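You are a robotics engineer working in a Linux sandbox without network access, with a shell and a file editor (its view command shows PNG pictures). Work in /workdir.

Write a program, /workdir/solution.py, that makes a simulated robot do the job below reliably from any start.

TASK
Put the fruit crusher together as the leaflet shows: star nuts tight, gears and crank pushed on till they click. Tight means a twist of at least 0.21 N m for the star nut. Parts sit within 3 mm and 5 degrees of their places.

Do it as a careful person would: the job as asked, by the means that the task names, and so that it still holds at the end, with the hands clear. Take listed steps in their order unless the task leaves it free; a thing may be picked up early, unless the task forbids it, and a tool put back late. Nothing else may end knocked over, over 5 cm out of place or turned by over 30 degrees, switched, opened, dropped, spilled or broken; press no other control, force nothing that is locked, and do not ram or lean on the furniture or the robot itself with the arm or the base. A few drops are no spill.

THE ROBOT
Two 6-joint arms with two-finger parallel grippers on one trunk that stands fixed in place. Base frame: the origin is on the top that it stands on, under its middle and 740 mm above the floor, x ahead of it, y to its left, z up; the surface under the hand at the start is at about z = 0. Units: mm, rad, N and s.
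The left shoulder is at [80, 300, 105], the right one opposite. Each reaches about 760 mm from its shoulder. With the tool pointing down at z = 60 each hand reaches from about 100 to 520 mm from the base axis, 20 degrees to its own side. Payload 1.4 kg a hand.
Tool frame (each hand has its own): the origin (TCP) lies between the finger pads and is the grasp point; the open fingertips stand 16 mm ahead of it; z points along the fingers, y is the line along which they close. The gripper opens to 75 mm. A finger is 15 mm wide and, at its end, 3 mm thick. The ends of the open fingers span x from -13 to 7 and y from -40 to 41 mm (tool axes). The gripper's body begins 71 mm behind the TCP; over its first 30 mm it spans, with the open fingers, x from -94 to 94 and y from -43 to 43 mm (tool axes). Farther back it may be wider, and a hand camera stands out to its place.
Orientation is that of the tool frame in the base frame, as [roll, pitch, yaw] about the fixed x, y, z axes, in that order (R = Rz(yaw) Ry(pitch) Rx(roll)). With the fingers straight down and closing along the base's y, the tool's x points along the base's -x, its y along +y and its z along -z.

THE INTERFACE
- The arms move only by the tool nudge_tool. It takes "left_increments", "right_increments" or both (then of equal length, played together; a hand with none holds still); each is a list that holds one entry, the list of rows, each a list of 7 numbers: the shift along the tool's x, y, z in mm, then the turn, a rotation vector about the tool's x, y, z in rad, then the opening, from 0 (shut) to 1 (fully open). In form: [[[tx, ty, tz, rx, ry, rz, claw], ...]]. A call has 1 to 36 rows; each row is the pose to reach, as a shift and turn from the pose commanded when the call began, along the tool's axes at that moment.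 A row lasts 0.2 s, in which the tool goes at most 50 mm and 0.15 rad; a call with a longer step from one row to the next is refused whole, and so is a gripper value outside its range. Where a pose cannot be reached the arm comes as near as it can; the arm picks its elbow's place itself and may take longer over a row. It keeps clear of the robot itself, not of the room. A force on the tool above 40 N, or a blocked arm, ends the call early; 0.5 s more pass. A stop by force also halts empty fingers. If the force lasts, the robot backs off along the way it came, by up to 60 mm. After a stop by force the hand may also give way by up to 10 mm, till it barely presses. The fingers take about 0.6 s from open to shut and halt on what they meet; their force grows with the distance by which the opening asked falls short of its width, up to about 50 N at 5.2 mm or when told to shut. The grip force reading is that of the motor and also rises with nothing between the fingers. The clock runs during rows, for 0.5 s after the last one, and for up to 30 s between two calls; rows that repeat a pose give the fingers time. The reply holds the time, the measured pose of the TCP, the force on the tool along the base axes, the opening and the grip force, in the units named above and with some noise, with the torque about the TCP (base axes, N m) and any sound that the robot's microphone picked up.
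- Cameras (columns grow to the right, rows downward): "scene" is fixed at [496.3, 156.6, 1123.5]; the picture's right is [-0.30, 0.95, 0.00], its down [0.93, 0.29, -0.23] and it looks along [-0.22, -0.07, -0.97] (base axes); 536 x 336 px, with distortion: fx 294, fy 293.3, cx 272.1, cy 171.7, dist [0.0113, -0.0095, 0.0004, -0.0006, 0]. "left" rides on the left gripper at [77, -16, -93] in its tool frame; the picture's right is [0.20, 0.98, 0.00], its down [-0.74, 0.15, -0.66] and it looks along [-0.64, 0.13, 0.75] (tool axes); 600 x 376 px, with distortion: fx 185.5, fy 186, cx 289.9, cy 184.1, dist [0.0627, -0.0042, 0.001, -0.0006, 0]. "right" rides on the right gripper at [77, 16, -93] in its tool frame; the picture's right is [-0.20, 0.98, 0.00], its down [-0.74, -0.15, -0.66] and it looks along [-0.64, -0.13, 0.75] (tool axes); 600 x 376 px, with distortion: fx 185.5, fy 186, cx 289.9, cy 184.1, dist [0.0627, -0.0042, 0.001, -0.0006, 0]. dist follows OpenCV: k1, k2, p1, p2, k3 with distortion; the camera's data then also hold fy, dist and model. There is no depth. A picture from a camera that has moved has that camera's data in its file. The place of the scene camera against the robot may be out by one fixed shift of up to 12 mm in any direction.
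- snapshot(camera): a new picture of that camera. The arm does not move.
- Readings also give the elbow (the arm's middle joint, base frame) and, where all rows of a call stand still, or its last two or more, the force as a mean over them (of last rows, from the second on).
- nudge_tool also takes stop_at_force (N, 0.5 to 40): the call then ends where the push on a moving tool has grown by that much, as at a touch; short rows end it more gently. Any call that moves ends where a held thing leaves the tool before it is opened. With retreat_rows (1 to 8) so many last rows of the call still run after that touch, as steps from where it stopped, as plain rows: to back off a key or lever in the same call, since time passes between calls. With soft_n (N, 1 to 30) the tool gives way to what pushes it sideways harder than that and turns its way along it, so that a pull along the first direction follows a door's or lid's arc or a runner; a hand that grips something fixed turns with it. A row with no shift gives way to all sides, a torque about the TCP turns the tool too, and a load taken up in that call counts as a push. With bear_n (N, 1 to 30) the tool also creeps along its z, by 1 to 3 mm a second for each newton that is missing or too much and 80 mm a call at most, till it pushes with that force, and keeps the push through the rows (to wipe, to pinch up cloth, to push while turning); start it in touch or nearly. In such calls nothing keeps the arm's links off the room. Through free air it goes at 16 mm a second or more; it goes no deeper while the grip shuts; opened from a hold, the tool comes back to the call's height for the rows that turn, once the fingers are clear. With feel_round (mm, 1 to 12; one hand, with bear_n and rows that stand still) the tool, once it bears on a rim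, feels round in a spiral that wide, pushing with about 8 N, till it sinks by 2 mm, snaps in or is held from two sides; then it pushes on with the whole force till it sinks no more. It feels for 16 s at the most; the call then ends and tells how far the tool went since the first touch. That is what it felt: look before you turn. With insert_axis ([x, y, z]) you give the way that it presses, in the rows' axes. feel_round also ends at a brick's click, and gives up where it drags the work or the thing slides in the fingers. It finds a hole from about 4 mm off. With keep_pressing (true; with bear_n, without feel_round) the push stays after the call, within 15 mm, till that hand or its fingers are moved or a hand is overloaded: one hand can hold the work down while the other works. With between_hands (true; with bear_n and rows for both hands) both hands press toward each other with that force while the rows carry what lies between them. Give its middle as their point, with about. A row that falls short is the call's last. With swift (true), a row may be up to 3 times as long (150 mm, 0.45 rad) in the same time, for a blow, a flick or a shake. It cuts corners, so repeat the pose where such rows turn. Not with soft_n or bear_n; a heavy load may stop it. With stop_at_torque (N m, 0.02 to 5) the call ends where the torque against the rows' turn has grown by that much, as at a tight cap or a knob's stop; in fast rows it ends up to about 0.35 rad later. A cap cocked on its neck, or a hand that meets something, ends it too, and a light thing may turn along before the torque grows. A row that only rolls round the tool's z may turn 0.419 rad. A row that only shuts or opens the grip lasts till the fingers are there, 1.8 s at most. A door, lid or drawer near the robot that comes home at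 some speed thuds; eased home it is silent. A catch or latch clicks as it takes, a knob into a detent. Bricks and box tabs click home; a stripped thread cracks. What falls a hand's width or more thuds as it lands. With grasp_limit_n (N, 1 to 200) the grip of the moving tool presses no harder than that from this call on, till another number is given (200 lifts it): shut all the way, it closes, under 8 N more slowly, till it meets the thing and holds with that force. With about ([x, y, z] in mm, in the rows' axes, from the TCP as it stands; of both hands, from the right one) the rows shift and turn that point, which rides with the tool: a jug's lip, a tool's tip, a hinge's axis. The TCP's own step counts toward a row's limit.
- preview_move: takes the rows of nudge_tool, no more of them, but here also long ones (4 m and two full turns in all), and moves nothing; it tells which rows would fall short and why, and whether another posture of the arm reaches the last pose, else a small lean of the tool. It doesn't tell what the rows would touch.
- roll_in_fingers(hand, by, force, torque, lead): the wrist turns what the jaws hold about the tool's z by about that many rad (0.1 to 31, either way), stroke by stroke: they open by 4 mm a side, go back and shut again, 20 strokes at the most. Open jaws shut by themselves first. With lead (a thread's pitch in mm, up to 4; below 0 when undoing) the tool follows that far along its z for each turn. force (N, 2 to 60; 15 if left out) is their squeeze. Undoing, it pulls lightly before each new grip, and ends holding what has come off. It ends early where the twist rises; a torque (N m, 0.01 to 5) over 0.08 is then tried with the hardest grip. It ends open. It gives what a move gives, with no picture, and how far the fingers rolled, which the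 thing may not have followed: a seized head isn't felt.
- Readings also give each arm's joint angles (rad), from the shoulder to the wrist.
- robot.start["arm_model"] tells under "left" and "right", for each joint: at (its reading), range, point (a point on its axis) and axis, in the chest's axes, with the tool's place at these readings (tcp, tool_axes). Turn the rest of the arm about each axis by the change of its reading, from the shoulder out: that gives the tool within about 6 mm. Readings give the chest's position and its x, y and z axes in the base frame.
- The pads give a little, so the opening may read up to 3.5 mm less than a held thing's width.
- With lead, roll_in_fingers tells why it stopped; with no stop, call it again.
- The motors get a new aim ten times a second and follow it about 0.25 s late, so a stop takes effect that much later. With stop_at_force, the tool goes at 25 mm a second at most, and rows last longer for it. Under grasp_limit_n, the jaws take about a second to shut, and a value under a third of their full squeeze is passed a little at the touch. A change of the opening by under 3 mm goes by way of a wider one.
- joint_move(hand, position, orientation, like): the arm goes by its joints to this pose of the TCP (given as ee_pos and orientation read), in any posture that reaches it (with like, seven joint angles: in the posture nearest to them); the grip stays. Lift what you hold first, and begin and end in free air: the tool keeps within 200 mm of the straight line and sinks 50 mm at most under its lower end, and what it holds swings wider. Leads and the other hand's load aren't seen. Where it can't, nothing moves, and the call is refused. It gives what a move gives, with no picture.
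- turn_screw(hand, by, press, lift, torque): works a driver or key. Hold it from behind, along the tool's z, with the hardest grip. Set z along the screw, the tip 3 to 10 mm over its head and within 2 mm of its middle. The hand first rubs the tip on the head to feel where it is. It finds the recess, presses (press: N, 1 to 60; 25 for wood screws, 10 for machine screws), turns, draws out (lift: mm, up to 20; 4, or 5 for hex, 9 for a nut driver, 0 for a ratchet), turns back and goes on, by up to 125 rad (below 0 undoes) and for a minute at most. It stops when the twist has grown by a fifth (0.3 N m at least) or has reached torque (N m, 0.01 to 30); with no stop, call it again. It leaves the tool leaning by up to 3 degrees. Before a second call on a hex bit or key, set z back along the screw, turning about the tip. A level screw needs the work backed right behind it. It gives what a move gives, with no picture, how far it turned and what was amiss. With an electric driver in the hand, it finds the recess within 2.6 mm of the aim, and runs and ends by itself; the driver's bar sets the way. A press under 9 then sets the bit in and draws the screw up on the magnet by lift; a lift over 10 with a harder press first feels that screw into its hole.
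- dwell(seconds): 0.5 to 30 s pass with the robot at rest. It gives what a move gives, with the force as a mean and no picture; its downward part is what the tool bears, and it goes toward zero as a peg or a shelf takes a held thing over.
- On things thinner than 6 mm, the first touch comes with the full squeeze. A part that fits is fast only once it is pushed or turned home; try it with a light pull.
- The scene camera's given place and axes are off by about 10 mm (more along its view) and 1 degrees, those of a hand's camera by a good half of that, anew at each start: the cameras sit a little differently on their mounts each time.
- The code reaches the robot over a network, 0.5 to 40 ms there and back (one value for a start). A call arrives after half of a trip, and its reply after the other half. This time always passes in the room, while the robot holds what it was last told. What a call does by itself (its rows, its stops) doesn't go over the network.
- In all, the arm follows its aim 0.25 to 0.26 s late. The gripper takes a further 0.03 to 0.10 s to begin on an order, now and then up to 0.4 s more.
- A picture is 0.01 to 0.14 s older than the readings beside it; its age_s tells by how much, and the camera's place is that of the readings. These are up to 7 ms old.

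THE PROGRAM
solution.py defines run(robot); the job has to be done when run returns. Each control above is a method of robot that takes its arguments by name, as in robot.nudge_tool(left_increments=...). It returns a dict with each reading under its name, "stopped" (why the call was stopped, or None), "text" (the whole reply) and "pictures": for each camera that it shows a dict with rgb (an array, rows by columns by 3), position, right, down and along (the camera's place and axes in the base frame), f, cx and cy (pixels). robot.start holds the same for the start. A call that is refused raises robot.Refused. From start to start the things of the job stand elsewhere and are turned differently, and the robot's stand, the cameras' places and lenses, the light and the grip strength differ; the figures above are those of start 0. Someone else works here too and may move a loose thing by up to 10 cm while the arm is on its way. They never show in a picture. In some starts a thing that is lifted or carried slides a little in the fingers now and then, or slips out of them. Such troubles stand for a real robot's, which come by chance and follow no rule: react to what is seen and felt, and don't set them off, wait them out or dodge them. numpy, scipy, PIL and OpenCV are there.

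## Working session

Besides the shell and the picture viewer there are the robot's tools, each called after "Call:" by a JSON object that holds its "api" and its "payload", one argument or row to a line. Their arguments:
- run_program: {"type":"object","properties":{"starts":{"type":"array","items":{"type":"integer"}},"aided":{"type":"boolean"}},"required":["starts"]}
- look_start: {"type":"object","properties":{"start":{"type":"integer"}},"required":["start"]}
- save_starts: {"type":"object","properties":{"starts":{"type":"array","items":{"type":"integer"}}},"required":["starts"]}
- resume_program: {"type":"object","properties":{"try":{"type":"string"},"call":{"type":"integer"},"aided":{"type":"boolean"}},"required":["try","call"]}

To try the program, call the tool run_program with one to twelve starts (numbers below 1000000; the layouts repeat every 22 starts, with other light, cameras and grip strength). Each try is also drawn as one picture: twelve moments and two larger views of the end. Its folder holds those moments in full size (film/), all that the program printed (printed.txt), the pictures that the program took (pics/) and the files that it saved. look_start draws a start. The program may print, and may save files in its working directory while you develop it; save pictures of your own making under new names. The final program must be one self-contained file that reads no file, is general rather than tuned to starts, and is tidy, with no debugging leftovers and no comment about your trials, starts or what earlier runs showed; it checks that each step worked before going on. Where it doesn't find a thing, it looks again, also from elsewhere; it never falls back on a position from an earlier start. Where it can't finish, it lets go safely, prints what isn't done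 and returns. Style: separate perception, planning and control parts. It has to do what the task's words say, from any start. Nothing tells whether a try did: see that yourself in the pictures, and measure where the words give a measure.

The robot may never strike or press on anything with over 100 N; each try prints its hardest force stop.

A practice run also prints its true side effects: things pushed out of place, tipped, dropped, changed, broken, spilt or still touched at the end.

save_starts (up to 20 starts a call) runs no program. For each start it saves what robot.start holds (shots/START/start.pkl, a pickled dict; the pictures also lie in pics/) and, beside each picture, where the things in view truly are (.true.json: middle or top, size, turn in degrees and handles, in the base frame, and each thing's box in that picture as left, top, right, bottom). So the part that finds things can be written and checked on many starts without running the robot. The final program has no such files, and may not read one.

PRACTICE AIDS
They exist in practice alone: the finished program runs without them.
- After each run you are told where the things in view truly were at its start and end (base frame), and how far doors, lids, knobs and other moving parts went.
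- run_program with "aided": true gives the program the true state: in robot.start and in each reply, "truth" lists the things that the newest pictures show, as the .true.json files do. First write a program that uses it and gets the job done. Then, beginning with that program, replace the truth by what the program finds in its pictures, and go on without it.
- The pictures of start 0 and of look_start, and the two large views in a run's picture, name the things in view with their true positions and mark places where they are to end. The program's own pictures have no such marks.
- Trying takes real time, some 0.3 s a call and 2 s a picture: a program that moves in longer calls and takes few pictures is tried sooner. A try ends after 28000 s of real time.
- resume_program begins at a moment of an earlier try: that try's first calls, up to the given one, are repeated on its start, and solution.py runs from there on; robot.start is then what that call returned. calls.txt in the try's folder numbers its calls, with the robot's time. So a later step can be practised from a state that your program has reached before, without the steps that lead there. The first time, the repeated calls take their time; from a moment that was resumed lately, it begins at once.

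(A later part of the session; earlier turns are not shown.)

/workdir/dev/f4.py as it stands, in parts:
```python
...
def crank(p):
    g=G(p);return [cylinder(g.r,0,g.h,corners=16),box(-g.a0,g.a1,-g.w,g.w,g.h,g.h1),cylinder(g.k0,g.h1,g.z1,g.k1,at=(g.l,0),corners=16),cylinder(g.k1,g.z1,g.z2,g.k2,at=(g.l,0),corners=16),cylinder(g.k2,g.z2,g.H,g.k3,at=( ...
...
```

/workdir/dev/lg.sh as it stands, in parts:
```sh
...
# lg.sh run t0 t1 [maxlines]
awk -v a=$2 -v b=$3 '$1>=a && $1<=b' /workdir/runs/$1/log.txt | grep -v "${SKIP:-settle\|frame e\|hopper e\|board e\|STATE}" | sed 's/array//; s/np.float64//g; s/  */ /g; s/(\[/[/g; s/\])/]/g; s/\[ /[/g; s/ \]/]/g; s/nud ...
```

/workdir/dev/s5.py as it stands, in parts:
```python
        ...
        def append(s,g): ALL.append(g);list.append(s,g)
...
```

```bash
cd /workdir/src; cat c_models.py d_kinds.py
```

```text
# ======================================================================
# Models of the crusher's parts and of the hands
# ======================================================================

BOARD_TOP, TABLE_FRONT = 12.0, 198.0
WALL_MIDDLE, WALL_TOP, SLOT_FLOOR, SLOT_X = 56.15, 104.3, 69.0, 22.0
STUD_X, STUD_TOP, AXLE_HEIGHT, PLATE = 95.0, 116.0, 82.6, 2.0
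COLLAR, SHORT_END, LONG_END = 68.0, 88.0, 107.0
NUT_WIDTH, NUT_TOP, PITCH = 29.6, 23.0, 1.0
DISH_INSIDE = np.array([62.3, 43.2, 0])
SIGNS = (1, -1)


def span(sign, a, b):
    return sorted((sign * a, sign * b))


def frame_shape():
    """x runs along the frame, y toward the side of the gears."""
    solids = [box(-108, 108, -75, 75, 0, 7, tint="green")]
    for s in SIGNS:
        y = span(s, 50.3, 62)
        solids += [box(-105.3, 105.3, *y, 7, SLOT_FLOOR, tint="green"),
                   box(*span(s, 85, 105.3), -50.3, 50.3, 94, WALL_TOP, tint="green"),
                   box(*span(s, 68.5, 72.5), -50.3, 50.3, 7, 13, tint="green"),
                   cylinder(3.15, WALL_TOP, STUD_TOP, at=(s * STUD_X, 0), corners=12)]
        solids += [box(*x, *y, SLOT_FLOOR, WALL_TOP, tint="green")
                   for x in ((-105.3, -32.65), (-11.35, 11.35), (32.65, 105.3))]
    return Shape(solids, 3.0)


def board_shape():
    """The origin lies in the middle of the top. The far edge does not stand out from the table's rim."""
    shape = Shape([box(-165, 165, -430, 430, -BOARD_TOP, 0, tint="board")], 8.0)
    shape.edges = shape.edges[shape.edges.points[:, 0] < 160]
    return shape


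def dish_shape():
    solids = walls(rounded(59.7, 40, 3.5), rounded(62.2, 42.5, 6), 0, 36, rounded(62.5, 43.5, 3.5),
                   rounded(65, 46, 6), tint="white", smooth=True)
    return Shape(solids + [prism(rounded(59.7, 40, 3.5), 0, 2.5, tint="white", smooth=True, crispness=0.2)], 2.5)


def dish_bulk():
    return Shape([prism(rounded(62.2, 42.5, 6), 0, 36, rounded(65, 46, 6))], 2.5)


def bearing_shape():
    """x runs through the fork, z up along its prongs."""
    solids = [box(-8.6, 8.6, -5.4, 5.4, 0, 8, tint="brass")]
    for s in SIGNS:
        prong = [(s * 5.4, 0), (s * 10, 0), (s * 10, 34), (s * 7.8, 34), (s * 5.4, 31)]
        solids.append(Solid([(-8.6, y, z) for y, z in prong], [(8.6, y, z) for y, z in prong], tint="brass"))
        solids += [box(*span(k, 6.5, 8.6), *span(s, 10, 13.1), 0, 34, tint="brass") for k in SIGNS]
    return Shape(solids, 1.2)


def roller_shape(tint, end):
    """z runs from the middle toward the drive end."""
    return Shape([cylinder(19.8, -46.5, 46.5, corners=24, tint=tint, crispness=0.6),
                  cylinder(5, -67, -46.5, corners=12), cylinder(5, 46.5, end, corners=12),
                  cylinder(6.7, COLLAR - 2, COLLAR, corners=12, crispness=0.3)], 1.6)


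def drive_end_shape(end):
    """The piece of shaft that only one end of a roller has."""
    return Shape([cylinder(5, COLLAR + 2, end, corners=12)], 1.0)


def hopper_shape():
    def outline(x, y):
        return rectangle(-x, x, -y, y)

    throat = outline(33.8, 43.5)
    solids = walls(throat, outline(107, 61.6), 0, PLATE, tint="grey")
    solids += walls(throat, outline(36.3, 46), PLATE, 68, outline(53.8, 65.7), outline(56.3, 68.2), tint="grey")
    return Shape(solids, 3.0, [(s * STUD_X, 0, PLATE, 4.5, 1) for s in SIGNS])


def hopper_bulk():
    return Shape([box(-107, 107, -61.6, 61.6, 0, PLATE),
                  prism(rectangle(-36.3, 36.3, -46, 46), PLATE, 68, rectangle(-56.3, 56.3, -68.2, 68.2))], 3.0)


def nut_shape():
    """The origin lies at the mouth of the thread; a lobe points along x."""
    lobes = [cylinder(5.5, 10.7, 23, at=9.5 * heading(k * PI / 3)[:2], corners=12, tint="black") for k in range(6)]
    return Shape([cylinder(9.2, 0, 10.7, tint="brass"), cylinder(13.3, 10.7, 23, corners=12, tint="black")] + lobes,
                 1.2, [(0, 0, 0, 3.3, -1)])


def gear_shape(tint):
    """The origin lies at the mouth of the bore on the flat side; z points to the hub."""
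    return Shape([cylinder(21.8, 0, 8, corners=24, tint=tint, crispness=0.5), cylinder(11, 8, 20, tint=tint)],
                 1.3, [(0, 0, 20, 5.2, 1), (0, 0, 0, 5.2, -1)])


def crank_shape():
    """The origin lies at the mouth of the bore; x points along the arm, z along the handle."""
    handle = [cylinder(r0, z0, z1, r1, at=(57.6, 0)) for r0, z0, z1, r1 in
              ((6.3, 22, 30.5, 9.2), (9.2, 30.5, 56.5, 9.2), (9.2, 56.5, 62, 6))]
    side = np.array([(65.4, 4.7), (63, 7.2), (-7, 10.8), (-11, 6.8)])
    arm = prism(np.vstack([side, side[::-1] * (1, -1)]), 16, 22, tint="red", smooth=True)
    return Shape([cylinder(10.1, 0, 16), arm] + handle, 1.4, [(0, 0, 0, 5.2, -1)])


def finger_solids(sign, gap):
    """One finger in the tool's axes, from rows of: z, far edge, inner face, outer face."""
    rows = ((16, -3.6, -0.4, 2.9), (4, -17.3, 0.3, 5.0), (-5, -25.5, 0.8, 6.5), (-12, -31.7, 1.2, 8.3),
            (-35, -52, 2.5, 17.9), (-60.7, -76, 3.9, 28.6), (-71, -76, 3.9, 28.6))
    cuts = [[(x, sign * (gap / 2 + y), z) for x, y in ((far, inner), (5.8, inner), (5.8, outer), (far, outer))]
            for z, far, inner, outer in rows]
    return [Solid(a, b, tint="black") for a, b in zip(cuts, cuts[1:])]


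def open_fingers_shape():
    """Both fingers, fully open, with only the edges that the hand's own camera sees well."""
    shape = Shape(finger_solids(1, FULL_GAP) + finger_solids(-1, FULL_GAP), 1.5)
    edges = Edges.joined([Edges.of_solid(s, 1.5) for s in shape.solids])
    x, z = edges.points[:, 0], edges.points[:, 2]
    shape.edges = edges[((np.abs(edges.directions[:, 2]) > 0.3) | (z > 15.9)) & (z > np.where(x > 0, -60, -35))]
    return shape


def palm_shape():
    """A block, with a rounded bar at the root of the fingers on either side."""
    solids = [box(-94, 6, -46, 46, -100, -71), box(-76, 6, -40, 40, -71, -66),
              cylinder(34, -170, -100, at=(-44, 0), corners=8)]
    for middle in (-83, -5):
        cuts = [[(middle + x, y, z - 68) for x, z in circle(radius, 8)] for y, radius in ((-39, 9), (-26, 20), (26, 20), (39, 9))]
        solids += [Solid(a, b) for a, b in zip(cuts, cuts[1:])]
    return Shape(solids, 5.0)


def camera_shape(side):
    stalk = Solid([(-12, y, z) for y, z in rectangle(-5, 5, -120, -110)],
                  [(80, y - 16 * side, z) for y, z in rectangle(-5, 5, -113, -103)])
    return Shape([stalk, cylinder(21, -122, -80, at=(85, -17 * side), corners=8)], 4.0)


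FULL_GAP, SHUT = 75.0, 3.0
FINGERS = [Shape(finger_solids(s, 0), 1.6) for s in SIGNS]
PALM = palm_shape()
STAND = Shape([cylinder(48, 0, 900, corners=8),
               prism(rectangle(-400, -60, -500, 600), 0, 700, rectangle(-500, -340, -500, 600))]
              + [solid for s in SIGNS for solid in (cylinder(48, 0, 150, at=(60, 300 * s), corners=8),
                                                    box(22, 98, *span(s, 195, 405), 0, 24))], 50.0)
BARREL = Shape([cylinder(19.8, -46.5, 46.5)], 9.0)
BLOCK = Shape([box(92, 118, 337, 363, 0, 14)], 3.0)
LINK_SHAPES = {1: Shape([box(-38, 38, -45, 45, -35, 300)], 20.0), 2: Shape([box(-95, -15, -38, 38, 0, 280)], 20.0),
               3: Shape([box(-80, 35, -38, 38, 10, 110)], 20.0)}


# ======================================================================
# The kinds of parts: how each may lie, and how it may be held
# ======================================================================

PAD = np.array([(5.8, 0, 16), (-3.6, 0, 16), (-17.3, 0, 4), (-31.7, 0, -12), (5.8, 0, -12)])
PAD_MIDDLE = np.array([-4, 0, 5])


@dataclass(eq=False)
class Grip:
    """The tool's pose in a part's axes; only some grips are fit for mounting the part.

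    leeway is by how much the hand may seem to graze things with it.
    """
    tool: np.ndarray
    width: float
    cost: float
    mounts: bool
    leeway: float = 0.0


def grid(xs, ys, zs):
    return np.stack(np.meshgrid(xs, ys, zs, indexing="ij"), -1).reshape(-1, 3).astype(float)


def pinches(patch, across, width, down, degrees, fences=(), mounts=True, cost=0.0):
    """Grips that close along across and cover the patch as well as the fences allow.

    The fingers come along down, turned about across by each of the degrees. A fence (n, d) keeps them at n.p >= d.
    """
    middle, offsets = patch.mean(0), grid(np.arange(-18, 6), 0, np.arange(-6, 19))
    grips = []
    for sign, angle in itertools.product(SIGNS, degrees):
        axes = turn(unit(across) * angle * DEG) @ axes_pose(down, np.cross(sign * np.asarray(across), down))
        x, _, z = np.moveaxis((patch - middle) @ axes[:3, :3] + offsets[:, None], -1, 0)
        inside = np.min([5.8 - x, 16 - z, 0.66 * (x + 3.6) + 0.75 * (16 - z), z + 12], axis=0)
        misses = 1 - np.clip(inside / 2.5, 0, 1).mean(1) + 0.004 * np.linalg.norm(offsets - PAD_MIDDLE, axis=1)
        corners = middle + (PAD - offsets[:, None]) @ axes[:3, :3].T
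        for normal, least in fences:
            misses[(corners @ normal).min(1) < least] = 9
        best = misses.argmin()
        if misses[best] < 0.7:
            grips.append(Grip(moved(axes, middle) @ shift(*-offsets[best]), width, cost + 4 * misses[best], mounts))
    return grips


def wall_pinches(rim, outward, slope, depth, places):
    """Grips on a thin wall that leans outward by slope, at places along its rim."""
    along, down = np.cross(Z, outward), -unit(Z + math.tan(slope) * outward)
    patch = rim + grid((-6, 0, 6), np.linspace(2, depth, 4), 0)[:, :2] @ np.array([along, down])
    return [grip for place in places
            for grip in pinches(patch + place * along, np.cross(down, along), 2.5, down, range(-30, 31, 15),
                                [(-down, -down @ rim - depth - 5)], cost=abs(place) / 60)]


@dataclass(eq=False)
class Kind:
    """What is known of a thing beforehand. The first of its rests is the one that it is put down in.

    bulk is a hollow thing's shape with the hollow filled.
    """
    name: str
    shape: Shape
    tint: str = None
    symmetry: int = 1
    rests: tuple = (np.eye(4),)
    grips: list = ()
    weight: float = 0.3
    teeter: float = 0.0
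    drive_end: Shape = None
    bulk: Shape = None

    @property
    def small(self):
        return self.shape.radius < 60

    @property
    def height(self):
        """How high the thing may stand."""
        return max(np.ptp(apply(rest, self.shape.corners)[:, 2]) for rest in self.rests)

    @property
    def patch_area(self):
        """The least and the most of the ground that the thing's tint may cover in a picture."""
        x, y, z = np.sort(self.shape.high - self.shape.low)
        return (0.1 if self.tint in ("grey", "red") else 0.2) * y * z, 3.5 * (x + y) * z

    @property
    def patch_offset(self):
        """How far that patch's middle may lie from the thing's."""
        return max((0.8 if self.tint == "grey" else 0.45) * self.shape.radius, 9)

    @property
    def round(self):
        return self.symmetry > 12

    @property
    def symmetries(self):
        return rot_z(np.arange(self.symmetry) * 2 * PI / self.symmetry)

    def angle_between(self, a, b):
        """By how much two poses of the thing are turned against each other, but for its symmetry."""
        return math.acos(min((np.trace(a[:3, :3].T @ (b @ self.symmetries)[:, :3, :3], axis1=1, axis2=2).max() - 1) / 2, 1))

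    def standing(self, rotation, x, y, z):
        """The pose with this rotation in which the thing's middle is over x, y and its foot at z."""
        middle, foot = apply(rotation, self.shape.middle), apply(rotation, self.shape.corners)[:, 2].min()
        return moved(rotation, (x - middle[0], y - middle[1], z - foot))

    def leans(self, rest):
        """A rotation that the thing rests in and those from which it falls back into it, each with its cost."""
        tilts = [share * self.teeter * axis for share in (0.5, -0.5, 1, -1) for axis in (X, Y) if self.teeter]
        return np.array([rest] + [turn(tilt) @ rest for tilt in tilts]), 5 * np.array([0] + [norm(tilt) for tilt in tilts])

    def nearest_rest(self, placed):
        """The number of the rest that a pose comes nearest to, and the direction in the thing that is then up."""
        ups = np.array([(rest @ self.symmetries)[:, 2, :3] for rest in self.rests])
        rest, symmetry = np.unravel_index((ups @ placed[2, :3]).argmax(), ups.shape[:2])
        return rest, ups[rest, symmetry]

    def at_rest(self, placed, z):
        """The pose in which the thing comes to rest when it is let go on a level surface."""
        rotation = turn(turn_onto(placed[:3, :3] @ self.nearest_rest(placed)[1], Z)) @ pose(placed[:3, :3])
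        return self.standing(rotation, *apply(placed, self.shape.middle)[:2], z)


def steps(first, last):
    return np.arange(first, last + 1, 7.5)


def bearing_kind():
    def faces(*heights):
        return grid(0, (-8, 8), heights), X, 17.2, -Z

    def flanges(*heights):
        return grid((-7.5, 7.5), 0, heights), Y, 26.2, -Z

    grips = (pinches(*faces(16, 21, 26, 31), steps(-45, 45), [(Z, 4)])
             + pinches(*faces(8, 14, 20, 26), steps(-90, -30), [(Z, 3), (Y, -10.5)], cost=0.3)
             + pinches(*faces(8, 14, 20, 26), range(-135, -90, 15), [(Y, -10.5)], False)
             + pinches(*faces(26, 29, 32), range(-45, 46, 15), [(Z, 22)], False, 1.0)
             + pinches(*flanges(14, 20, 26, 32), steps(-30, 30), [(Z, 5)], False)
             + pinches(*flanges(8, 14, 20, 26), steps(30, 90), [(Z, 3), (X, -6.3)], False)
             + pinches(*flanges(8, 14, 20, 26), range(105, 136, 15), [(X, -6.3)], False)
             + pinches(*flanges(26, 29, 32), range(-45, 46, 15), [(Z, 22)], False, 1.0)
             + pinches(*flanges(26, 29, 32), range(30, 91, 15), [(Z, 19), (X, -6.3)], False, 1.0)
             + pinches(grid(7.5, 0, (8, 14, 20, 26)), Y, 26.2, -Z, range(45, 136, 15), [(X, -1)], False, 3.0)
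             + pinches(grid(0, (7, 11), (8, 14, 20, 26)), X, 17.2, -Z, range(-135, -44, 15), [(Y, -1)], False, 3.0))
    for sign in SIGNS:
        grips += pinches(grid((-1, 3, 7), (8 * sign, 12 * sign), 17), Z, 34, -X, range(-30, 31, 15), [(X, -5)], False, 1.5)
    return Kind("bearing", bearing_shape(), "brass", 2, (np.eye(4), rot_y(PI / 2), rot_x(PI / 2), rot_x(PI)),
                grips, 0.6, 14 * DEG)


def roller_kind(tint, end):
    grips = [grip for depth in (2.5, 5.5)
             for grip in pinches(grid(0, (-depth, depth), (-2, 3, 8)), X, 39.6, -Y, range(-45, 46, 15),
                                 [(Y, -depth - 5)], cost=1.5 / depth)]
    return Kind(tint + " roller", roller_shape(tint, end), tint, 36, (rot_x(PI / 2),), grips, 2.0,
                drive_end=drive_end_shape(end))


def nut_kind():
    knob = grid(0, (-2, 2), (13, 16, 19, 22))
    grips = (pinches(knob, X, NUT_WIDTH, -Z, steps(-45, 45), [(Z, 4)])
             + pinches(knob, X, NUT_WIDTH, -Z, range(-45, 46, 15), [(Z, 14.5)])
             + pinches(knob, X, NUT_WIDTH, -Z, steps(-90, -30), [(Z, 2.5), (Y, -11)], mounts=False)
             + pinches(knob, X, NUT_WIDTH, -Z, steps(-150, -90), [(-Z, -20.5), (Y, -11)], mounts=False))
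    return Kind("star nut", nut_shape(), "black", 6, (np.eye(4), rot_x(92 * DEG), rot_x(69 * DEG), rot_x(PI)),
                grips, 0.3, 20 * DEG)


def gear_kind(tint):
    grips = pinches(grid(0, (-2, 2), (11, 13, 15, 17, 19)), X, 22, -Z, steps(0, 60), [(Z, 9.3)])
    return Kind(tint + " gear", gear_shape(tint), tint, 24, (np.eye(4), rot_x(PI)), grips, 0.2)


def crank_kind():
    grips = pinches(grid((-5, 0, 2), 0, (11, 14, 17, 20)), Y, 21.6, -Z, steps(-75, 0), [(Z, 5.5)])
    for sign in SIGNS:
        grips += pinches(grid(57.6, (-2, 2), (36, 42, 48, 54)), X, 18.4, -Z, sign * steps(30, 90),
                         [(Z, 26), (-sign * Y, -7.3)], mounts=False)
    return Kind("crank", crank_shape(), "red", 1, (rot_y(14 * DEG), np.eye(4), rot_x(PI / 2), rot_x(-PI / 2)),
                grips, 0.5, 14 * DEG)


BOARD = Kind("board", board_shape())
FRAME = Kind("frame", frame_shape(), "green", 2)
DISH = Kind("pulp dish", dish_shape(), "white", 2, weight=0.8, bulk=dish_bulk(),
            grips=wall_pinches(np.array([63.7, 0, 36]), X, 4.5 * DEG, 9, (-15, 0, 15)))
HOPPER = Kind("hopper", hopper_shape(), "grey", 2, weight=2.5, bulk=hopper_bulk(),
              grips=wall_pinches(np.array([55, 0, 68]), X, 16.9 * DEG, 19, (0,))
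              + wall_pinches(np.array([0, 67, 68]), Y, 18.6 * DEG, 19, (0,)))
BEARING, NUT, CRANK = bearing_kind(), nut_kind(), crank_kind()
WHITE_ROLLER, BLACK_ROLLER = roller_kind("white", LONG_END), roller_kind("black", SHORT_END)
WHITE_GEAR, BLACK_GEAR = gear_kind("white"), gear_kind("black")


@dataclass(eq=False)
class Seat:
    """Where a part belongs, in the frame's axes; it gets there from travel away, along -outward."""
    name: str
    kind: Kind
    local: np.ndarray
    outward: np.ndarray
    travel: float
    part: object = None
    done: bool = False

    @property
    def clicks(self):
        return self.outward[1] > 0.5

    def nearest(self, local):
        """Of the poses in which the part sits, the one that is nearest to this."""
        error = inverse(self.local) @ local
        period = 2 * PI / (3600 if self.kind.round or self.kind in (NUT, CRANK) else self.kind.symmetry)
        return self.local @ rot_z(round(yaw_of(error[:3, 0]) / period) * period)

    def holds(self, local):
        distance, angle = difference(self.nearest(local), local)
        return distance < 3 and angle < 5 * DEG


def leaflet():
    """The seats, in the leaflet's order."""
    level = rot_x(-PI / 2)
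    seats = [Seat("pulp dish", DISH, shift(z=7), Z, WALL_TOP - 7)]
    seats += [Seat("bearing", BEARING, shift(x * SLOT_X, y * WALL_MIDDLE, SLOT_FLOOR) @ rot_z(PI / 2),
                   Z, WALL_TOP - SLOT_FLOOR) for y in SIGNS for x in SIGNS]
    seats += [Seat(kind.name, kind, shift(x * SLOT_X, 0, AXLE_HEIGHT) @ level, Z, 40)
              for x, kind in ((1, WHITE_ROLLER), (-1, BLACK_ROLLER))]
    seats += [Seat("hopper", HOPPER, shift(z=WALL_TOP), Z, STUD_TOP - WALL_TOP)]
    seats += [Seat("star nut", NUT, shift(x * STUD_X, 0, WALL_TOP + PLATE), Z, STUD_TOP - WALL_TOP - PLATE)
              for x in (-1, 1)]
    seats += [Seat(kind.name, kind, shift(x * SLOT_X, COLLAR, AXLE_HEIGHT) @ level, Y, end - COLLAR)
              for x, kind, end in ((1, WHITE_GEAR, LONG_END), (-1, BLACK_GEAR, SHORT_END))]
    return seats + [Seat("crank", CRANK, shift(SLOT_X, COLLAR + 20, AXLE_HEIGHT) @ level @ rot_z(PI / 2),
                         Y, LONG_END - COLLAR - 20)]
```

```bash
cd /workdir/runs; for r in 024_* 023_* 022_*; do echo -n "$r: "; awk '/== crank/{f=1} f' $r/log.txt | grep "align\|took" | sed 's/array//; s/np.float64//g; s/  */ /g; s/(\[/[/g; s/\])/]/g; s/\[ /[/g; s/ \]/]/g' | awk '{printf "%s | ", $0}' | sed 's/F \[[^]]*\] gap [0-9.]*//g' | cut -c1-330; echo; done
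```

```text
024_start28: 1210.3 took gap 21.1 inhand [0.6 -0.2 0.3 0.1 0. 0.5] ([156., 194., 54.], -82.0, 15) | 1227.2 align 1 [-1. 26.9 -0.4] [-0.2 0.3 0.3]  ([27., 147., 55.], -3.0, 91) | 

024_start31: 1047.3 took gap 21.0 inhand [0.6 0.6 2.6 0.2 -3.4 0.3] ([92., 144., 55.], 139.0, 14) | 1076.2 took gap 20.3 inhand [-3.3 -0.8 -3.5 -0.6 9.6 -0.5] ([103., 191., 42.], -90.0, 23) | 1094.1 align 1 [-3.2 25.6 -6.1] [0.9 0.3 -0.1]  ([12., 146., 50.], 177.0, 89) | 

024_start33: 1507.2 took gap 21.1 inhand [1.5 0.1 -0.7 0.6 -0.3 1.2] ([127., 282., 54.], -177.0, 14) | 1536.7 took gap 21.1 inhand [1.1 -0.2 -1.1 -0.1 1.3 1.4] ([129., 231., 56.], -90.0, 15) | 1554.0 align 1 [-1.2 26.7 0.6] [0.3 0. 0.2]  ([27., 146., 56.], 0.0, 90) | 

024_start36: 
024_start40: 1375.2 took gap 21.1 inhand [-0.4 -0.3 0.2 -0.1 0.7 2.3] ([189., 248., 52.], 113.0, 14) | 1390.0 align 1 [-0.9 27.1 -0.9] [0.2 -0.2 0.]  ([20., 147., 53.], -76.0, 90) | 

024_start44: 1114.5 took gap 21.1 inhand [0.7 -0.4 -0. -0.3 0.6 -0.6] ([459., 421., 68.], -36.0, 15) | 1130.1 align 1 [-1.6 26.5 -0.2] [0. 0.1 -0.4]  ([20., 146., 54.], -26.0, 90) | 

024_start46: 1522.5 took gap 18.1 inhand [0.1 -2. -0.5 -0.7 -0.2 2.4] ([177., 336., 60.], 152.0, 0) | 1548.7 took gap 20.9 inhand [-0.2 -0.2 2.4 -0.1 0.5 -0.7] ([164., 234., 54.], 88.0, 14) | 1563.7 align 1 [-2.5 29.3 0.1] [0.5 -0.1 0.1]  ([19., 150., 55.], 69.0, 89) | 

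024_start47: 1369.4 took gap 20.8 inhand [-0.7 -0.1 0.1 0. -0. 2.7] ([118., 111., 57.], -18.0, 16) | 1386.2 align 1 [0.2 26.3 0.2] [-0.1 -0.1 0.2]  ([14., 146., 56.], -178.0, 90) | 

024_start48: 1400.5 took gap 20.8 inhand [2.4 0.3 1.7 -0.1 -4.6 2.3] ([181., 349., 52.], 140.0, 15) | 1434.5 took gap 20.8 inhand [-0.6 -0.2 -0. 0.1 -0.3 0.] ([166., 236., 54.], -91.0, 15) | 1450.6 align 1 [2.7 25.4 -3.] [0.5 0.7 1.]  ([48., 147., 66.], 1.0, 89) | 

024_start54: 1166.0 took gap 21.1 inhand [2.1 0.1 1.2 -1.3 -6.2 1.1] ([-97., 343., 55.], 140.0, 15) | 1178.4 align 1 [-0.8 25.9 -4.1] [2.5 0.7 0.1]  ([22., 142., 50.], -90.0, 97) | 1252.6 align 3 [-1. 27.8 -0.7] [-0.3 -0.3 0.4]  ([23., 143., 53.], -86.0, 99) | 

024_start56: 
024_start60: 1357.1 took gap 21.1 inhand [-0.7 -0.1 0.6 -0.1 -0.2 0.3] ([-3., 361., 58.], 73.0, 14) | 1369.7 align 1 [-2.5 26.2 0.1] [-0.1 0.4 0.]  ([34., 145., 58.], -1.0, 90) | 

023_start12: 
023_start15: 1263.8 took gap 18.4 inhand [1. 4.6 -0.3 0.5 -0.3 -7.1] ([208., 471., 46.], 13.0, 88) | 1290.1 took gap 21.1 inhand [0.2 -0.2 2.1 0. -0.2 0.1] ([-31., 376., 57.], -16.0, 14) | 1305.8 align 1 [-1.2 26. -1.3] [0. -0.4 -0.3]  ([20., 146., 53.], -47.0, 91) | 

023_start17: 1423.6 took gap 20.9 inhand [0.4 0.3 0.3 0.7 -0.5 -0.3] ([142., 179., 53.], 167.0, 14) | 1450.1 took gap 20.9 inhand [-0.2 -0.4 0.9 -0.8 0.7 0.8] ([144., 190., 53.], -89.0, 14) | 1467.3 align 1 [-0.6 26.3 -1.6] [0.6 -0.4 0.5]  ([21., 147., 54.], 22.0, 90) | 

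023_start19: 1275.5 took gap 21.1 inhand [-1.3 -0.4 1.7 -0.2 0.9 -0.] ([-148., 202., 46.], 66.0, 16) | 1291.5 align 1 [-1.7 27.7 -0.5] [0.2 0.1 0.1]  ([20., 147., 54.], -104.0, 91) | 

023_start24: 
023_start25: 1150.7 took gap 21.1 inhand [2.2 0.2 0.4 -0.3 -0.4 -0.] ([119., 112., 57.], -21.0, 16) | 1172.8 align 1 [-6.2 30.2 6.7] [12. -26.2 1.6]  ([26., 154., 74.], 33.0, 78) | 

023_start26: 
023_start27: 1341.2 took gap 21.1 inhand [-1.1 0.3 1.9 1.6 -0. 0.2] ([73., 192., 56.], 72.0, 14) | 1376.0 took gap 21.1 inhand [-0.5 -0.3 2.7 -0.5 0.8 1.9] ([68., 233., 57.], -88.0, 15) | 1393.8 align 1 [-2.2 24.7 -1.7] [0.4 -0.1 -0.4]  ([20., 144., 53.], -105.0, 90) | 

023_start30: 1078.5 took gap 21.1 inhand [0.9 -0.4 0.9 -0.6 -0.1 -0.6] ([113., 311., 56.], -9.0, 15) | 1092.7 align 1 [-0.9 25. 1.3] [-0.2 0.4 0.]  ([21., 145., 55.], -51.0, 90) | 

023_start32: 
023_start38: 
023_start7: 1036.1 took gap 21.0 inhand [-0.4 -0.3 2.1 -0.2 0.1 -0.1] ([144., 284., 54.], 102.0, 15) | 1050.8 align 1 [-0.5 26. -2.2] [-0.1 0.3 0.1]  ([21., 146., 52.], -82.0, 91) | 

022_start0: 1507.0 took gap 20.9 inhand [-0.5 -0.1 1.3 -0.2 0.2 0.5] ([459., 420., 68.], -34.0, 14) | 1522.7 align 1 [-1. 26.1 -0.6] [0.1 0.1 -0.2]  ([20., 146., 53.], -69.0, 90) | 

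022_start1: 1282.1 took gap 21.1 inhand [-0. -0.2 1.6 0. 0.2 0.7] ([78., 358., 55.], -55.0, 14) | 1296.7 align 1 [-1.8 28.2 -4.6] [0.4 0.7 0.2]  ([37., 148., 54.], -2.0, 90) | 

022_start11: 1398.4 took gap 21.0 inhand [2.5 0.1 3.1 0.3 -3.8 0.3] ([129., 281., 52.], -178.0, 14) | 1425.2 took gap 20.8 inhand [-1.7 -0.3 0.8 -0.2 1.4 -0.2] ([128., 234., 54.], -92.0, 15) | 1441.8 align 1 [-0.5 26.5 -1.1] [0. 0.4 -0.1]  ([28., 146., 54.], -2.0, 90) | 

022_start13: 1192.7 took gap 20.8 inhand [-1.1 -0.2 0.9 0.1 0.3 0.4] ([27., 398., 56.], -41.0, 14) | 1208.2 align 1 [-1.5 25.8 -1.] [-0. 0.4 -0.4]  ([27., 145., 53.], -2.0, 90) | 

022_start14: 1192.8 took gap 18.0 inhand [0.6 2.8 -0.7 5.8 -0.3 -2.8] ([-169., 371., 28.], -109.0, 88) | 1225.2 took gap 20.9 inhand [-1.1 -0.5 2.1 -0.7 0.4 -0.4] ([-80., 403., 56.], 114.0, 15) | 1238.3 align 1 [0.4 27.1 0.4] [2.7 -2.5 0.3]  ([21., 146., 54.], -66.0, 90) | 

022_start16: 
022_start18: 1166.1 took gap 21.1 inhand [0.5 -0.4 -0.3 -0.7 0.4 1.7] ([188., 248., 54.], 112.0, 14) | 1179.4 align 1 [-1.3 27.1 -0.5] [0.3 -0. 0.2]  ([20., 147., 54.], -79.0, 91) | 

022_start2: 
022_start3: 
022_start5: 1223.0 took gap 21.2 inhand [-0.8 -0.3 2.9 -0.5 2. 0.9] ([76., 192., 56.], 75.0, 15) | 1268.5 took gap 18.0 inhand [-0.6 -1.1 0.7 0.1 0.9 1.9] ([68., 236., 41.], -51.0, 88) | 1294.0 took gap 20.8 inhand [0.8 -0.1 1.9 -0.1 1. 1.6] ([61., 230., 55.], -46.0, 15) | 1310.4 align 1 [0.6 27.1 0.8] [0.5 -0.2 0.5]  ([22., 147., 55.], -63

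022_start6: 1199.2 took gap 21.0 inhand [1.5 -0.4 -0.3 -0.1 0.4 -0.6] ([158., 194., 56.], -83.0, 15) | 1216.7 align 1 [-0.7 26.8 0.7] [0. 0.1 0.1]  ([28., 147., 56.], -3.0, 91) | 

022_start9: 1176.8 took gap 20.8 inhand [2.9 0.4 -0. 0. -4.6 0.6] ([92., 144., 55.], 140.0, 15) | 1206.4 took gap 21.1 inhand [0.1 -0.4 0.7 -1. 0.5 1.1] ([124., 190., 53.], -88.0, 15) | 1223.1 align 1 [-2.1 27.2 -0.5] [0.5 -0.6 0.2]  ([13., 147., 54.], 179.0, 90) | 
```

```bash
cd /workdir/runs/024_start54/ov; ls | tail -14; python -c "
import cv2,glob,numpy as np
fs=[f for f in sorted(glob.glob('*crank.jpg')) if int(f[:3])>=126]
ims=[cv2.resize(cv2.imread(f),(400,400)) for f in fs]
while len(ims)%4: ims.append(np.zeros((400,400,3),np.uint8))
cv2.imwrite('/tmp/c54.png',np.vstack([np.hstack(ims[i:i+4]) for i in range(0,len(ims),4)]))"
```

```text
125_crank.jpg
126_crank.jpg
127_crank.jpg
127_hopper.jpg
128_crank.jpg
128_hopper.jpg
129_crank.jpg
129_hopper.jpg
130_crank.jpg
130_hopper.jpg
131_crank.jpg
131_hopper.jpg
132_crank.jpg
132_hopper.jpg
```

View /tmp/c54.png

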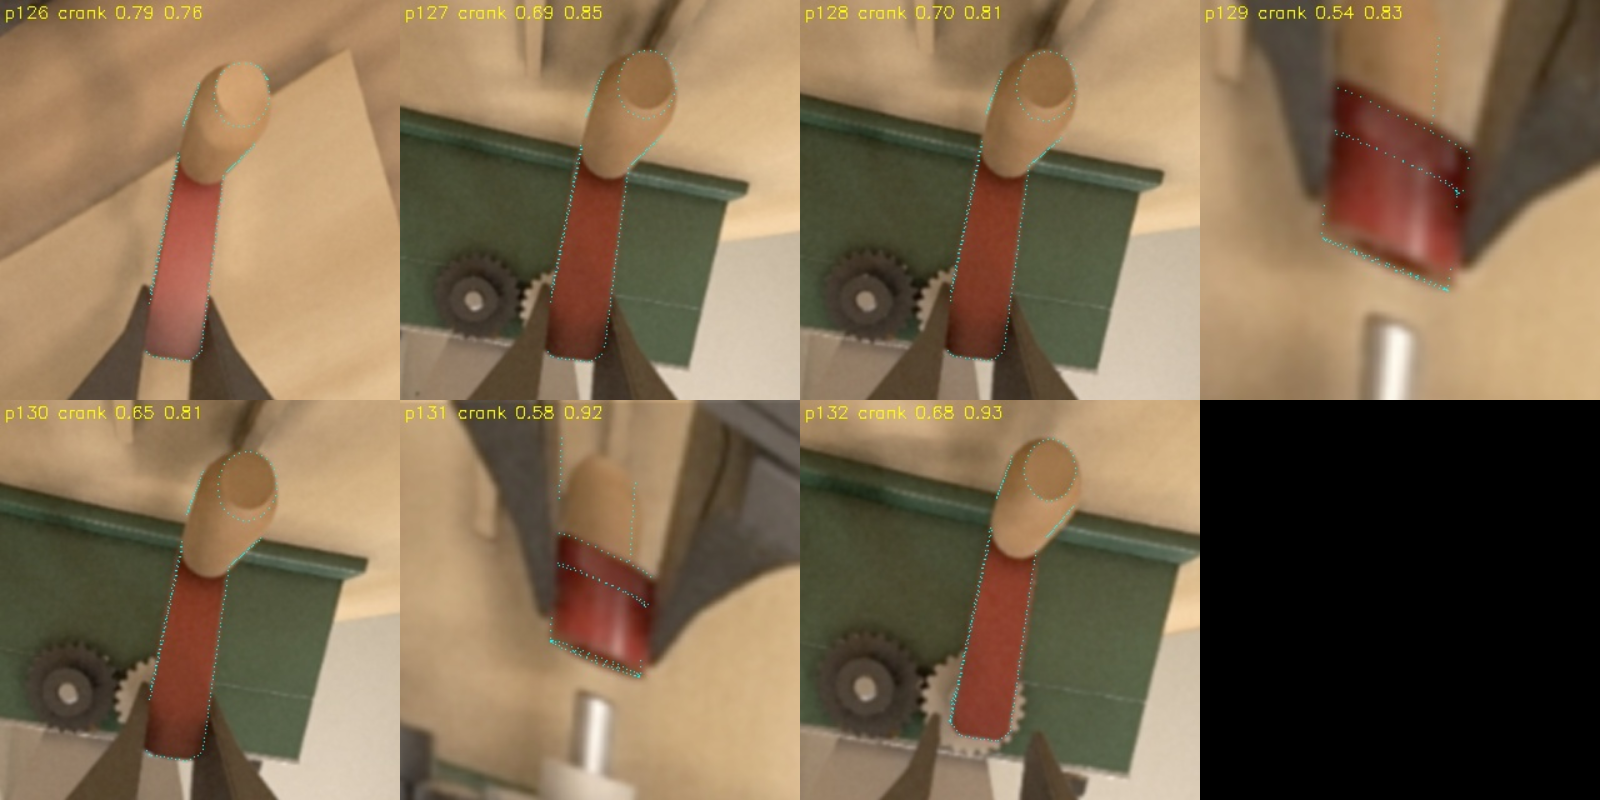

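```bash
cd /workdir/src; cat m_arms.py n_handling.py
```

```text
# ======================================================================
# Control I: moving the soft arms
# ======================================================================

STIFFNESS = np.array([80, 80, 80, 10, 10, 10]) * 1e3
FRICTION_LAG = np.array([4.5, 12, 9, 7, 7.5, 6.5]) * 1e-3
OWN_DROOP = np.array([0, -2.5, 0, 0, 0, 0]) * 1e-3


def motor_angles(reply, hand):
    """The joint readings, refined by the finer reading of the tool's place."""
    angles = np.array(reply[hand.name + "_joint angles"])[[0, 1, 3, 4, 5, 6]]
    jacobian = tool_jacobian(hand.side, angles)[:3]
    miss = np.array(reply[hand.name + "_ee_pos"]) - forward(hand.side, angles)[:3, 3]
    return angles + jacobian.T @ np.linalg.solve(jacobian @ jacobian.T + 1e5 * np.eye(3), miss)


class Arm:
    """Commands one arm. The aim is what its joints are told; they trail it by their friction and their load."""

    def __init__(self, robot, hand, on_reply):
        self.robot, self.hand, self.on_reply = robot, hand, on_reply
        self.direction, self.trim, self.opening = np.zeros(6), np.zeros(6), 1.0
        self.read(robot.start)
        self.aim, self.aim_is_sure = hand.motors, False

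    def read(self, reply):
        self.hand.read(motor_angles(reply, self.hand), self.direction)
        self.hand.gap = reply[self.hand.name + "_finger_gap"]
        self.force, self.torque = (np.array(reply[self.hand.name + key]) for key in ("_wrist_force", "_ft_torque"))

    def make_aim_sure(self):
        """After a stop the robot sets the aim by itself; this sets it to a known one. Needs free air."""
        if not self.aim_is_sure:
            aim = np.clip(self.hand.motors, JOINT_LOW + 0.02, JOINT_HIGH - 0.02)
            tool = forward(self.hand.side, aim)
            self.on_reply(self.robot.joint_move(
                hand=self.hand.name, position=tool[:3, 3].tolist(),
                orientation=Rotation.from_matrix(tool[:3, :3]).as_euler("xyz").tolist()))
            self.aim, self.aim_is_sure = aim, True

    def play(self, aims, openings=None, **options):
        """Runs through the aims, with the fingers' opening for each if given; returns the last reply."""
        side, pace = self.hand.side, 2.8 if "swift" in options else 1.0
        stops, rows = [self.aim, *np.clip(aims, JOINT_LOW + 0.005, JOINT_HIGH - 0.005)], []
        for last, aim, opening in zip(stops, stops[1:], openings or itertools.repeat(self.opening)):
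            stride = np.divide(difference(forward(side, last), forward(side, aim)), (44, 0.13)).max()
            rows += [np.append(row, opening) for row in np.linspace(last, aim, int(stride / pace) + 2)[1:]]
        while True:
            rows = np.array(rows)
            twists = np.array([to_twist(t) for t in inverse(forward(side, self.aim)) @ forward(side, rows[:36, :6])])
            count = (np.maximum.accumulate(np.linalg.norm(twists[:, 3:], axis=1)) < 2.6).sum()
            increments = {self.hand.name + "_increments": [np.c_[twists[:count], rows[:count, 6]].tolist()]}
            reply = self.robot.nudge_tool(**increments, **options)
            self.on_reply(reply)
            self.aim, self.opening, rows = rows[count - 1, :6], float(rows[count - 1, 6]), rows[count:]
            if reply["stopped"] or "out of reach" in reply["text"]:
                self.aim, self.aim_is_sure, rows = self.hand.motors, False, []
            if not len(rows):
                return reply

    def give(self, motors, force, point, torque=(0, 0, 0)):
        """How far the aim must lie beyond the joints for the hand to press with a force at a point, and a torque."""
        wrench = np.r_[force, np.cross(point, force) + torque]
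        return wrench @ adjoint(self.hand.base) @ joint_screws(self.hand.side, motors + self.hand.errors) / STIFFNESS

    def unloaded(self, motors):
        """The aim at which the joints rest at these angles with no pull on them."""
        held = self.hand.held
        if not held:
            return motors + OWN_DROOP
        middle = apply(self.hand.tool_at(motors) @ held.local, held.shape.middle)
        return motors + OWN_DROOP + self.give(motors, held.kind.weight * Z, middle)

    def lead(self, path):
        """The aims that draw the joints along the path against their friction.

        What settling has just found to be needed beyond that is kept for each joint till it turns round.
        """
        aims, last, trim, self.trim = [], self.hand.motors.copy(), self.trim, np.zeros(6)
        for motors in path:
            moving = np.abs(motors - last) > 0.002
            direction = np.where(moving, np.sign(motors - last), self.direction)
            trim, last, self.direction = trim * (direction == self.direction), np.where(moving, motors, last), direction
            aims.append(self.unloaded(motors) + FRICTION_LAG * direction + trim)
        return aims

    def glide(self, path, openings=None):
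        """Follows the path through free air."""
        aims = self.lead(path)
        if self.play(aims + aims[-1:], openings and openings + openings[-1:])["stopped"]:
            raise Setback(f"the {self.hand.name} arm was stopped on its way")

    def travel(self, stops, opening):
        """Goes through the stops by its joints, easing into the last; the fingers move once it is well on its way."""
        self.make_aim_sure()
        path, self.trim = [self.hand.motors], np.zeros(6)
        for stop in stops:
            path += list(np.linspace(path[-1], stop, int(sweep(path[-1], stop) / (40 if self.hand.held else 55)) + 2)[1:])
        path = path[1:-1] + [path[-2] + share * (path[-1] - path[-2]) for share in (0.7, 0.92, 1.0)]
        waiting = min(3, len(path) - 1)
        self.glide(path, [self.opening] * waiting + [opening] * (len(path) - waiting))

    def joints_for(self, tools):
        path = self.hand.motors_for(np.array([self.hand.eased(tool) for tool in tools]))
        if not ((path > JOINT_LOW - 0.02) & (path < JOINT_HIGH + 0.02)).all():
            raise Setback(f"the {self.hand.name} arm cannot reach that far")
        return path

    def straight(self, tool, step):
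        """Joint angles along the straight line from where the tool is to this pose."""
        start = self.hand.tool.pose
        distance, angle = difference(start, tool)
        count = int(max(distance / step, angle / 0.08)) + 1
        return self.joints_for([between(start, tool, (k + 1) / count) for k in range(count)])

    def line(self, tool, step=10.0):
        self.glide(self.straight(tool, step))

    def press(self, path, force, point, torque=(0, 0, 0), begin=0.0):
        """Follows the path while a force at a point, given in the tool's axes, builds up from a share of it."""
        count = int((1 - begin) * norm(force) / 4) + 1
        path = list(path) + [path[-1]] * max(count - len(path), 0)
        shares = np.minimum(begin + (1 - begin) * np.arange(1, len(path) + 1) / count, 1)
        aims = [aim + share * self.give(motors, force, apply(self.hand.tool_at(motors), point), torque)
                for aim, motors, share in zip(self.lead(path), path, shares)]
        if self.play(aims + aims[-1:])["stopped"]:
            raise Setback(f"the {self.hand.name} arm was stopped while it pressed")

    def relax(self):
        """Eases the aim back to where the joints are, so that the hand presses on nothing."""
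        aim, self.trim = self.unloaded(self.hand.motors), np.zeros(6)
        self.play(np.linspace(self.aim, aim, int(sweep(self.aim, aim) / 15) + 2)[1:])

    def settle(self, tool, tolerance=1.2, tries=4, point=(0, 0, 10), free=np.zeros(3)):
        """Corrects until the point, given in the tool's axes, is within the tolerance, but for the free direction.

        Returns by how much it still misses.
        """
        for count in range(tries + 1):
            miss = apply(tool, point) - apply(self.hand.tool.pose, point)
            aside = miss - 0.8 * free * (miss @ free)
            if count == tries or norm(aside) < tolerance and difference(tool, self.hand.tool.pose)[1] < 0.8 * DEG:
                lag = self.aim - self.unloaded(self.hand.motors) - FRICTION_LAG * self.direction
                self.trim = np.clip(lag, -FRICTION_LAG, FRICTION_LAG) * (norm(aside) < 2 * tolerance)
                return norm(aside)
            wanted = self.straight(moved(tool, aside - miss), np.inf)[-1]
            error, rest = wanted - self.hand.motors, self.unloaded(wanted)
            moving, onward = np.abs(error) > 0.0018, np.sign(error) == self.direction
            self.direction = np.where(moving, np.sign(error), self.direction)
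            aim = np.where(moving, np.where(onward, self.aim + error, rest + FRICTION_LAG * self.direction), self.aim)
            slack = FRICTION_LAG * [2, 2, 2, 4, 4, 4] + (0.0 if self.aim_is_sure else 0.02)
            self.play([np.clip(aim, rest - slack, rest + slack)] * 2)

    def set_gap(self, gap, **options):
        self.opening = float(np.clip(gap / FULL_GAP, 0, 1))
        self.play([self.aim] * 2, **options)
# ======================================================================
# Control II: looking, taking, carrying and putting down
# ======================================================================

class Missing(Setback):
    """A thing is not where it was believed to be."""

    def __init__(self, thing, message):
        super().__init__(f"the {thing.kind.name} {message}")
        self.thing = thing


class Handler:
    def __init__(self, robot):
        self.robot, self.world, self.sounds = robot, World(), []
        self.arms = {hand: Arm(robot, hand, self.read) for hand in self.world.hands}
        self.eyes = Eyes(robot, self.world)

    def read(self, reply):
        self.sounds += re.findall("snap|click|pop", str(reply.get("heard")))
        for arm in self.arms.values():
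            arm.read(reply)

    def has_clicked(self, since=0):
        """Whether a part was heard to click home after so many sounds, and not to come off again."""
        return len(self.sounds) > since and self.sounds[-1] != "pop"

    def go(self, hand, motors, gap=SHUT):
        """Moves through free air; empty fingers go to the gap on the way."""
        arm = self.arms[hand]
        if not np.isfinite(motors).all():
            raise Setback(f"the {hand.name} arm cannot reach that far")
        space = Space(self.world, hand, floor=self.world.unseen_height)
        stops = space.route(hand.motors, motors, hand.gap if hand.held else max(gap, hand.gap), hand.held)
        arm.travel(stops, arm.opening if hand.held else min(gap / FULL_GAP, 1.0))

    def park(self, hand):
        """Takes an arm out of the way; if the other one hems it in, that goes first."""
        if not hand.parked:
            try:
                self.go(hand, PARKED)
            except NoWay:
                self.go(self.world.other(hand), PARKED)
                self.go(hand, PARKED)

    def look(self, hand):
        """Takes a picture and learns from it where the frame is."""
        picture, frame = self.eyes.picture(hand), self.world.frame
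        if frame.known and not self.eyes.follow(picture, frame).seen:
            sighting = self.eyes.follow(picture, frame, frame.about_middle(spread((4, 4, 0.1), (0.1, 0.1, 2))))
            if sighting.absent and sighting.length > 700:
                raise Missing(frame, "is not where it was")
        if frame.known and self.world.mounted_hopper:
            self.eyes.follow(picture, self.world.mounted_hopper)
        return picture

    def sight(self, hand, part):
        """Takes a picture with the hand's camera and learns from it where the part is."""
        if self.world.holder(part):
            slack = self.world.holder(part).grip_slack(5, 14)
        else:
            slack = part.about_middle(spread(4, 4) if part.parent else spread((7, 7, 1), (3, 3, 12)))
        picture = self.look(hand)
        self.eyes.check_loose_things(picture, but=part)
        return self.eyes.follow(picture, part, slack)

    def witness(self, hand, part, point, path=(), flatness=0.0):
        """Lets the other hand look at a point of the part, from the side, and out of the way of the hand's path.

        This tells how far the part is from the hand's own camera, which that camera hardly can.
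        """
        other, own_ray = self.world.other(hand), hand.camera.pose[:3, 3] - point
        space = Space(self.world, other, floor=self.world.unseen_height)
        space.add(body for motors in path for body in hand.bodies(motors))

        def taste(views):
            past_fingers = in_the_open(hand.bodies()[:2], point, point + 150 * views, 10.0)
            return 4 * (views @ unit(own_ray)) ** 2 + flatness * views[:, 2] ** 2 + 1.5 * ~past_fingers

        motors = view_for(space, part, point, (100 + part.shape.radius * 0.7, 300), taste)
        if motors is None:
            return Sighting(np.eye(4))
        self.go(other, motors)
        if hand.held is part:
            depth = np.r_[0.6 * own_ray / part.shape.radius, 0, 0, 0]
            self.world.belief.loosen(part, part.about_middle(np.outer(depth, depth)))
        return self.sight(other, part)

    def look_down(self, hand, part):
        """Lets the hand look at a part from straight above."""
        self.park(self.world.other(hand))
        space = Space(self.world, hand, floor=self.world.unseen_height)
        motors = view_for(space, part, part.middle, (180, 260), lambda views: 12 * np.arccos(views[:, 2]))
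        if motors is None:
            return Sighting(np.eye(4))
        self.go(hand, motors)
        return self.sight(hand, part)

    def watch(self, hand, part):
        """Makes sure that a part is still where it was, and learns more closely where that is."""
        if hand.held is part:
            if hand.has_lost_part:
                raise Missing(part, "has left the fingers")
            self.world.belief.loosen(part, hand.grip_slack(0.4, 1))
            if self.sight(hand, part).absent and not self.witness(hand, part, part.middle).seen and hand.grip.mounts:
                hand.grip = replace(hand.grip, mounts=False)
                raise Setback(f"it cannot be seen how the {part.kind.name} sits in the fingers")
        else:
            sighting = self.sight(hand, part)
            if sighting.absent or not sighting.seen and not part.parent and part.kind.small and sighting.length > 60:
                raise Missing(part, "is not where it was")

    def check_steady(self, part, before, millimetres, degrees):
        """Plans no longer hold if the part lies too far from where it lay before, in its parent's axes."""
        distance, angle = difference(before @ shift(*part.shape.middle), part.local @ shift(*part.shape.middle))
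        if distance > millimetres or angle > degrees * DEG:
            raise Setback(f"the {part.kind.name} lies {distance:.0f} mm and {angle / DEG:.0f} degrees from where it did")

    def reach(self, hand, part, tool, gap):
        """Brings the fingers, open to the gap, round the part; tool() tells where that is by the latest picture."""
        arm, planned = self.arms[hand], part.local
        self.park(self.world.other(hand))
        self.go(hand, hand.motors_for(hand.eased(tool() @ shift(z=-BACK_OFF))), gap)
        self.watch(hand, part)
        if not part.parent:
            self.check_steady(part, planned, 6, 12)
        poised = hand.eased(tool() @ shift(z=4 - BACK_OFF))
        if arm.settle(poised, 2.5, 2, free=poised[:3, 2]) > 5:
            raise Setback(f"the {hand.name} hand does not get in line with the {part.kind.name}")
        arm.line(tool() @ shift(z=-12))
        self.watch(hand, part)
        arm.line(tool(), 5)
        if arm.settle(tool()) > 4:
            raise Setback(f"the {hand.name} hand does not get round the {part.kind.name}")

    def take(self, hop, part):
        """Grips the part and lifts it."""
        hand, arm = hop.hand, self.arms[hop.hand]
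        slant = inverse(part.pose) @ hop.source
        self.reach(hand, part, lambda: part.pose @ slant @ hop.grip.tool, hop.grip.width + 2 * hop.pick_play)
        arm.set_gap(0)
        if not max(hop.grip.width - 5, 1) < hand.gap < hop.grip.width + 3:
            message = f"left a gap of {hand.gap:.0f} mm between the fingers"
            raise Setback(f"the {part.kind.name} {message}") if part.parent else Missing(part, message)
        symmetry = min(part.kind.symmetries, key=lambda symmetry: difference(symmetry, slant)[1])
        x, _, z, _, pitch, _ = to_twist(inverse(hand.tool.pose) @ part.pose @ symmetry @ hop.grip.tool)
        part.put(hand.tool, hand.tool.pose @ shift(x, 0, z) @ rot_y(pitch) @ inverse(hop.grip.tool), spread(0.3, 0.5))
        hand.held, hand.grip, hand.gripped_gap = part, hop.grip, hand.gap
        self.world.belief.loosen(part, hand.grip_slack(1.2, 2.5))
        arm.line(moved(hand.tool.pose, hop.way_out))
        self.watch(hand, part)

    def carry(self, hand, target):
        """Brings what the hand holds to a pose in free air."""
        part, gripped = hand.held, hand.held.local
        self.park(self.world.other(hand))
        self.go(hand, hand.motors_for(hand.eased(target @ inverse(gripped))))
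        self.watch(hand, part)
        self.check_steady(part, gripped, 3 + part.shape.radius / 20, 6)

    def let_go(self, hand, play):
        """Opens the fingers a little and draws them back."""
        arm, hand.held = self.arms[hand], None
        arm.set_gap(hand.gap + 2 + 2 * play)
        arm.line(hand.tool.pose @ shift(z=-BACK_OFF), 8)

    def set_down(self, hop):
        """Leaves the part on the board, to take it up in another way."""
        hand, arm, part = hop.hand, self.arms[hop.hand], hop.hand.held
        self.carry(hand, moved(hop.target, LIFT * Z))
        arm.line(moved(hop.target, 6 * Z) @ inverse(part.local), 8)
        arm.line(moved(hop.target, -3 * Z) @ inverse(part.local), 3)
        arm.relax()
        part.put(None, part.kind.at_rest(part.pose, BOARD_TOP), spread((3, 3, 0.5), (1.5, 1.5, 8)))
        self.let_go(hand, hop.drop_play)
        if self.sight(hand, part).score < SURE_FIT:
            part.forget()

    def back_off(self, hand):
        """Gets a hand out of whatever it may be touching."""
        arm = self.arms[hand]
        arm.relax()
        if not hand.held and arm.opening * FULL_GAP < hand.gap:
            arm.set_gap(hand.gap + 10)
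        if Space(self.world, hand).free(hand.motors[None], hand.gap, hand.held)[0] < 12:
            way = moved(hand.tool.pose, 25 * Z) if hand.held else hand.tool.pose @ shift(z=-25)
            if hand.room(hand.motors_for(way)) > -0.02:
                arm.line(way, 8)
```

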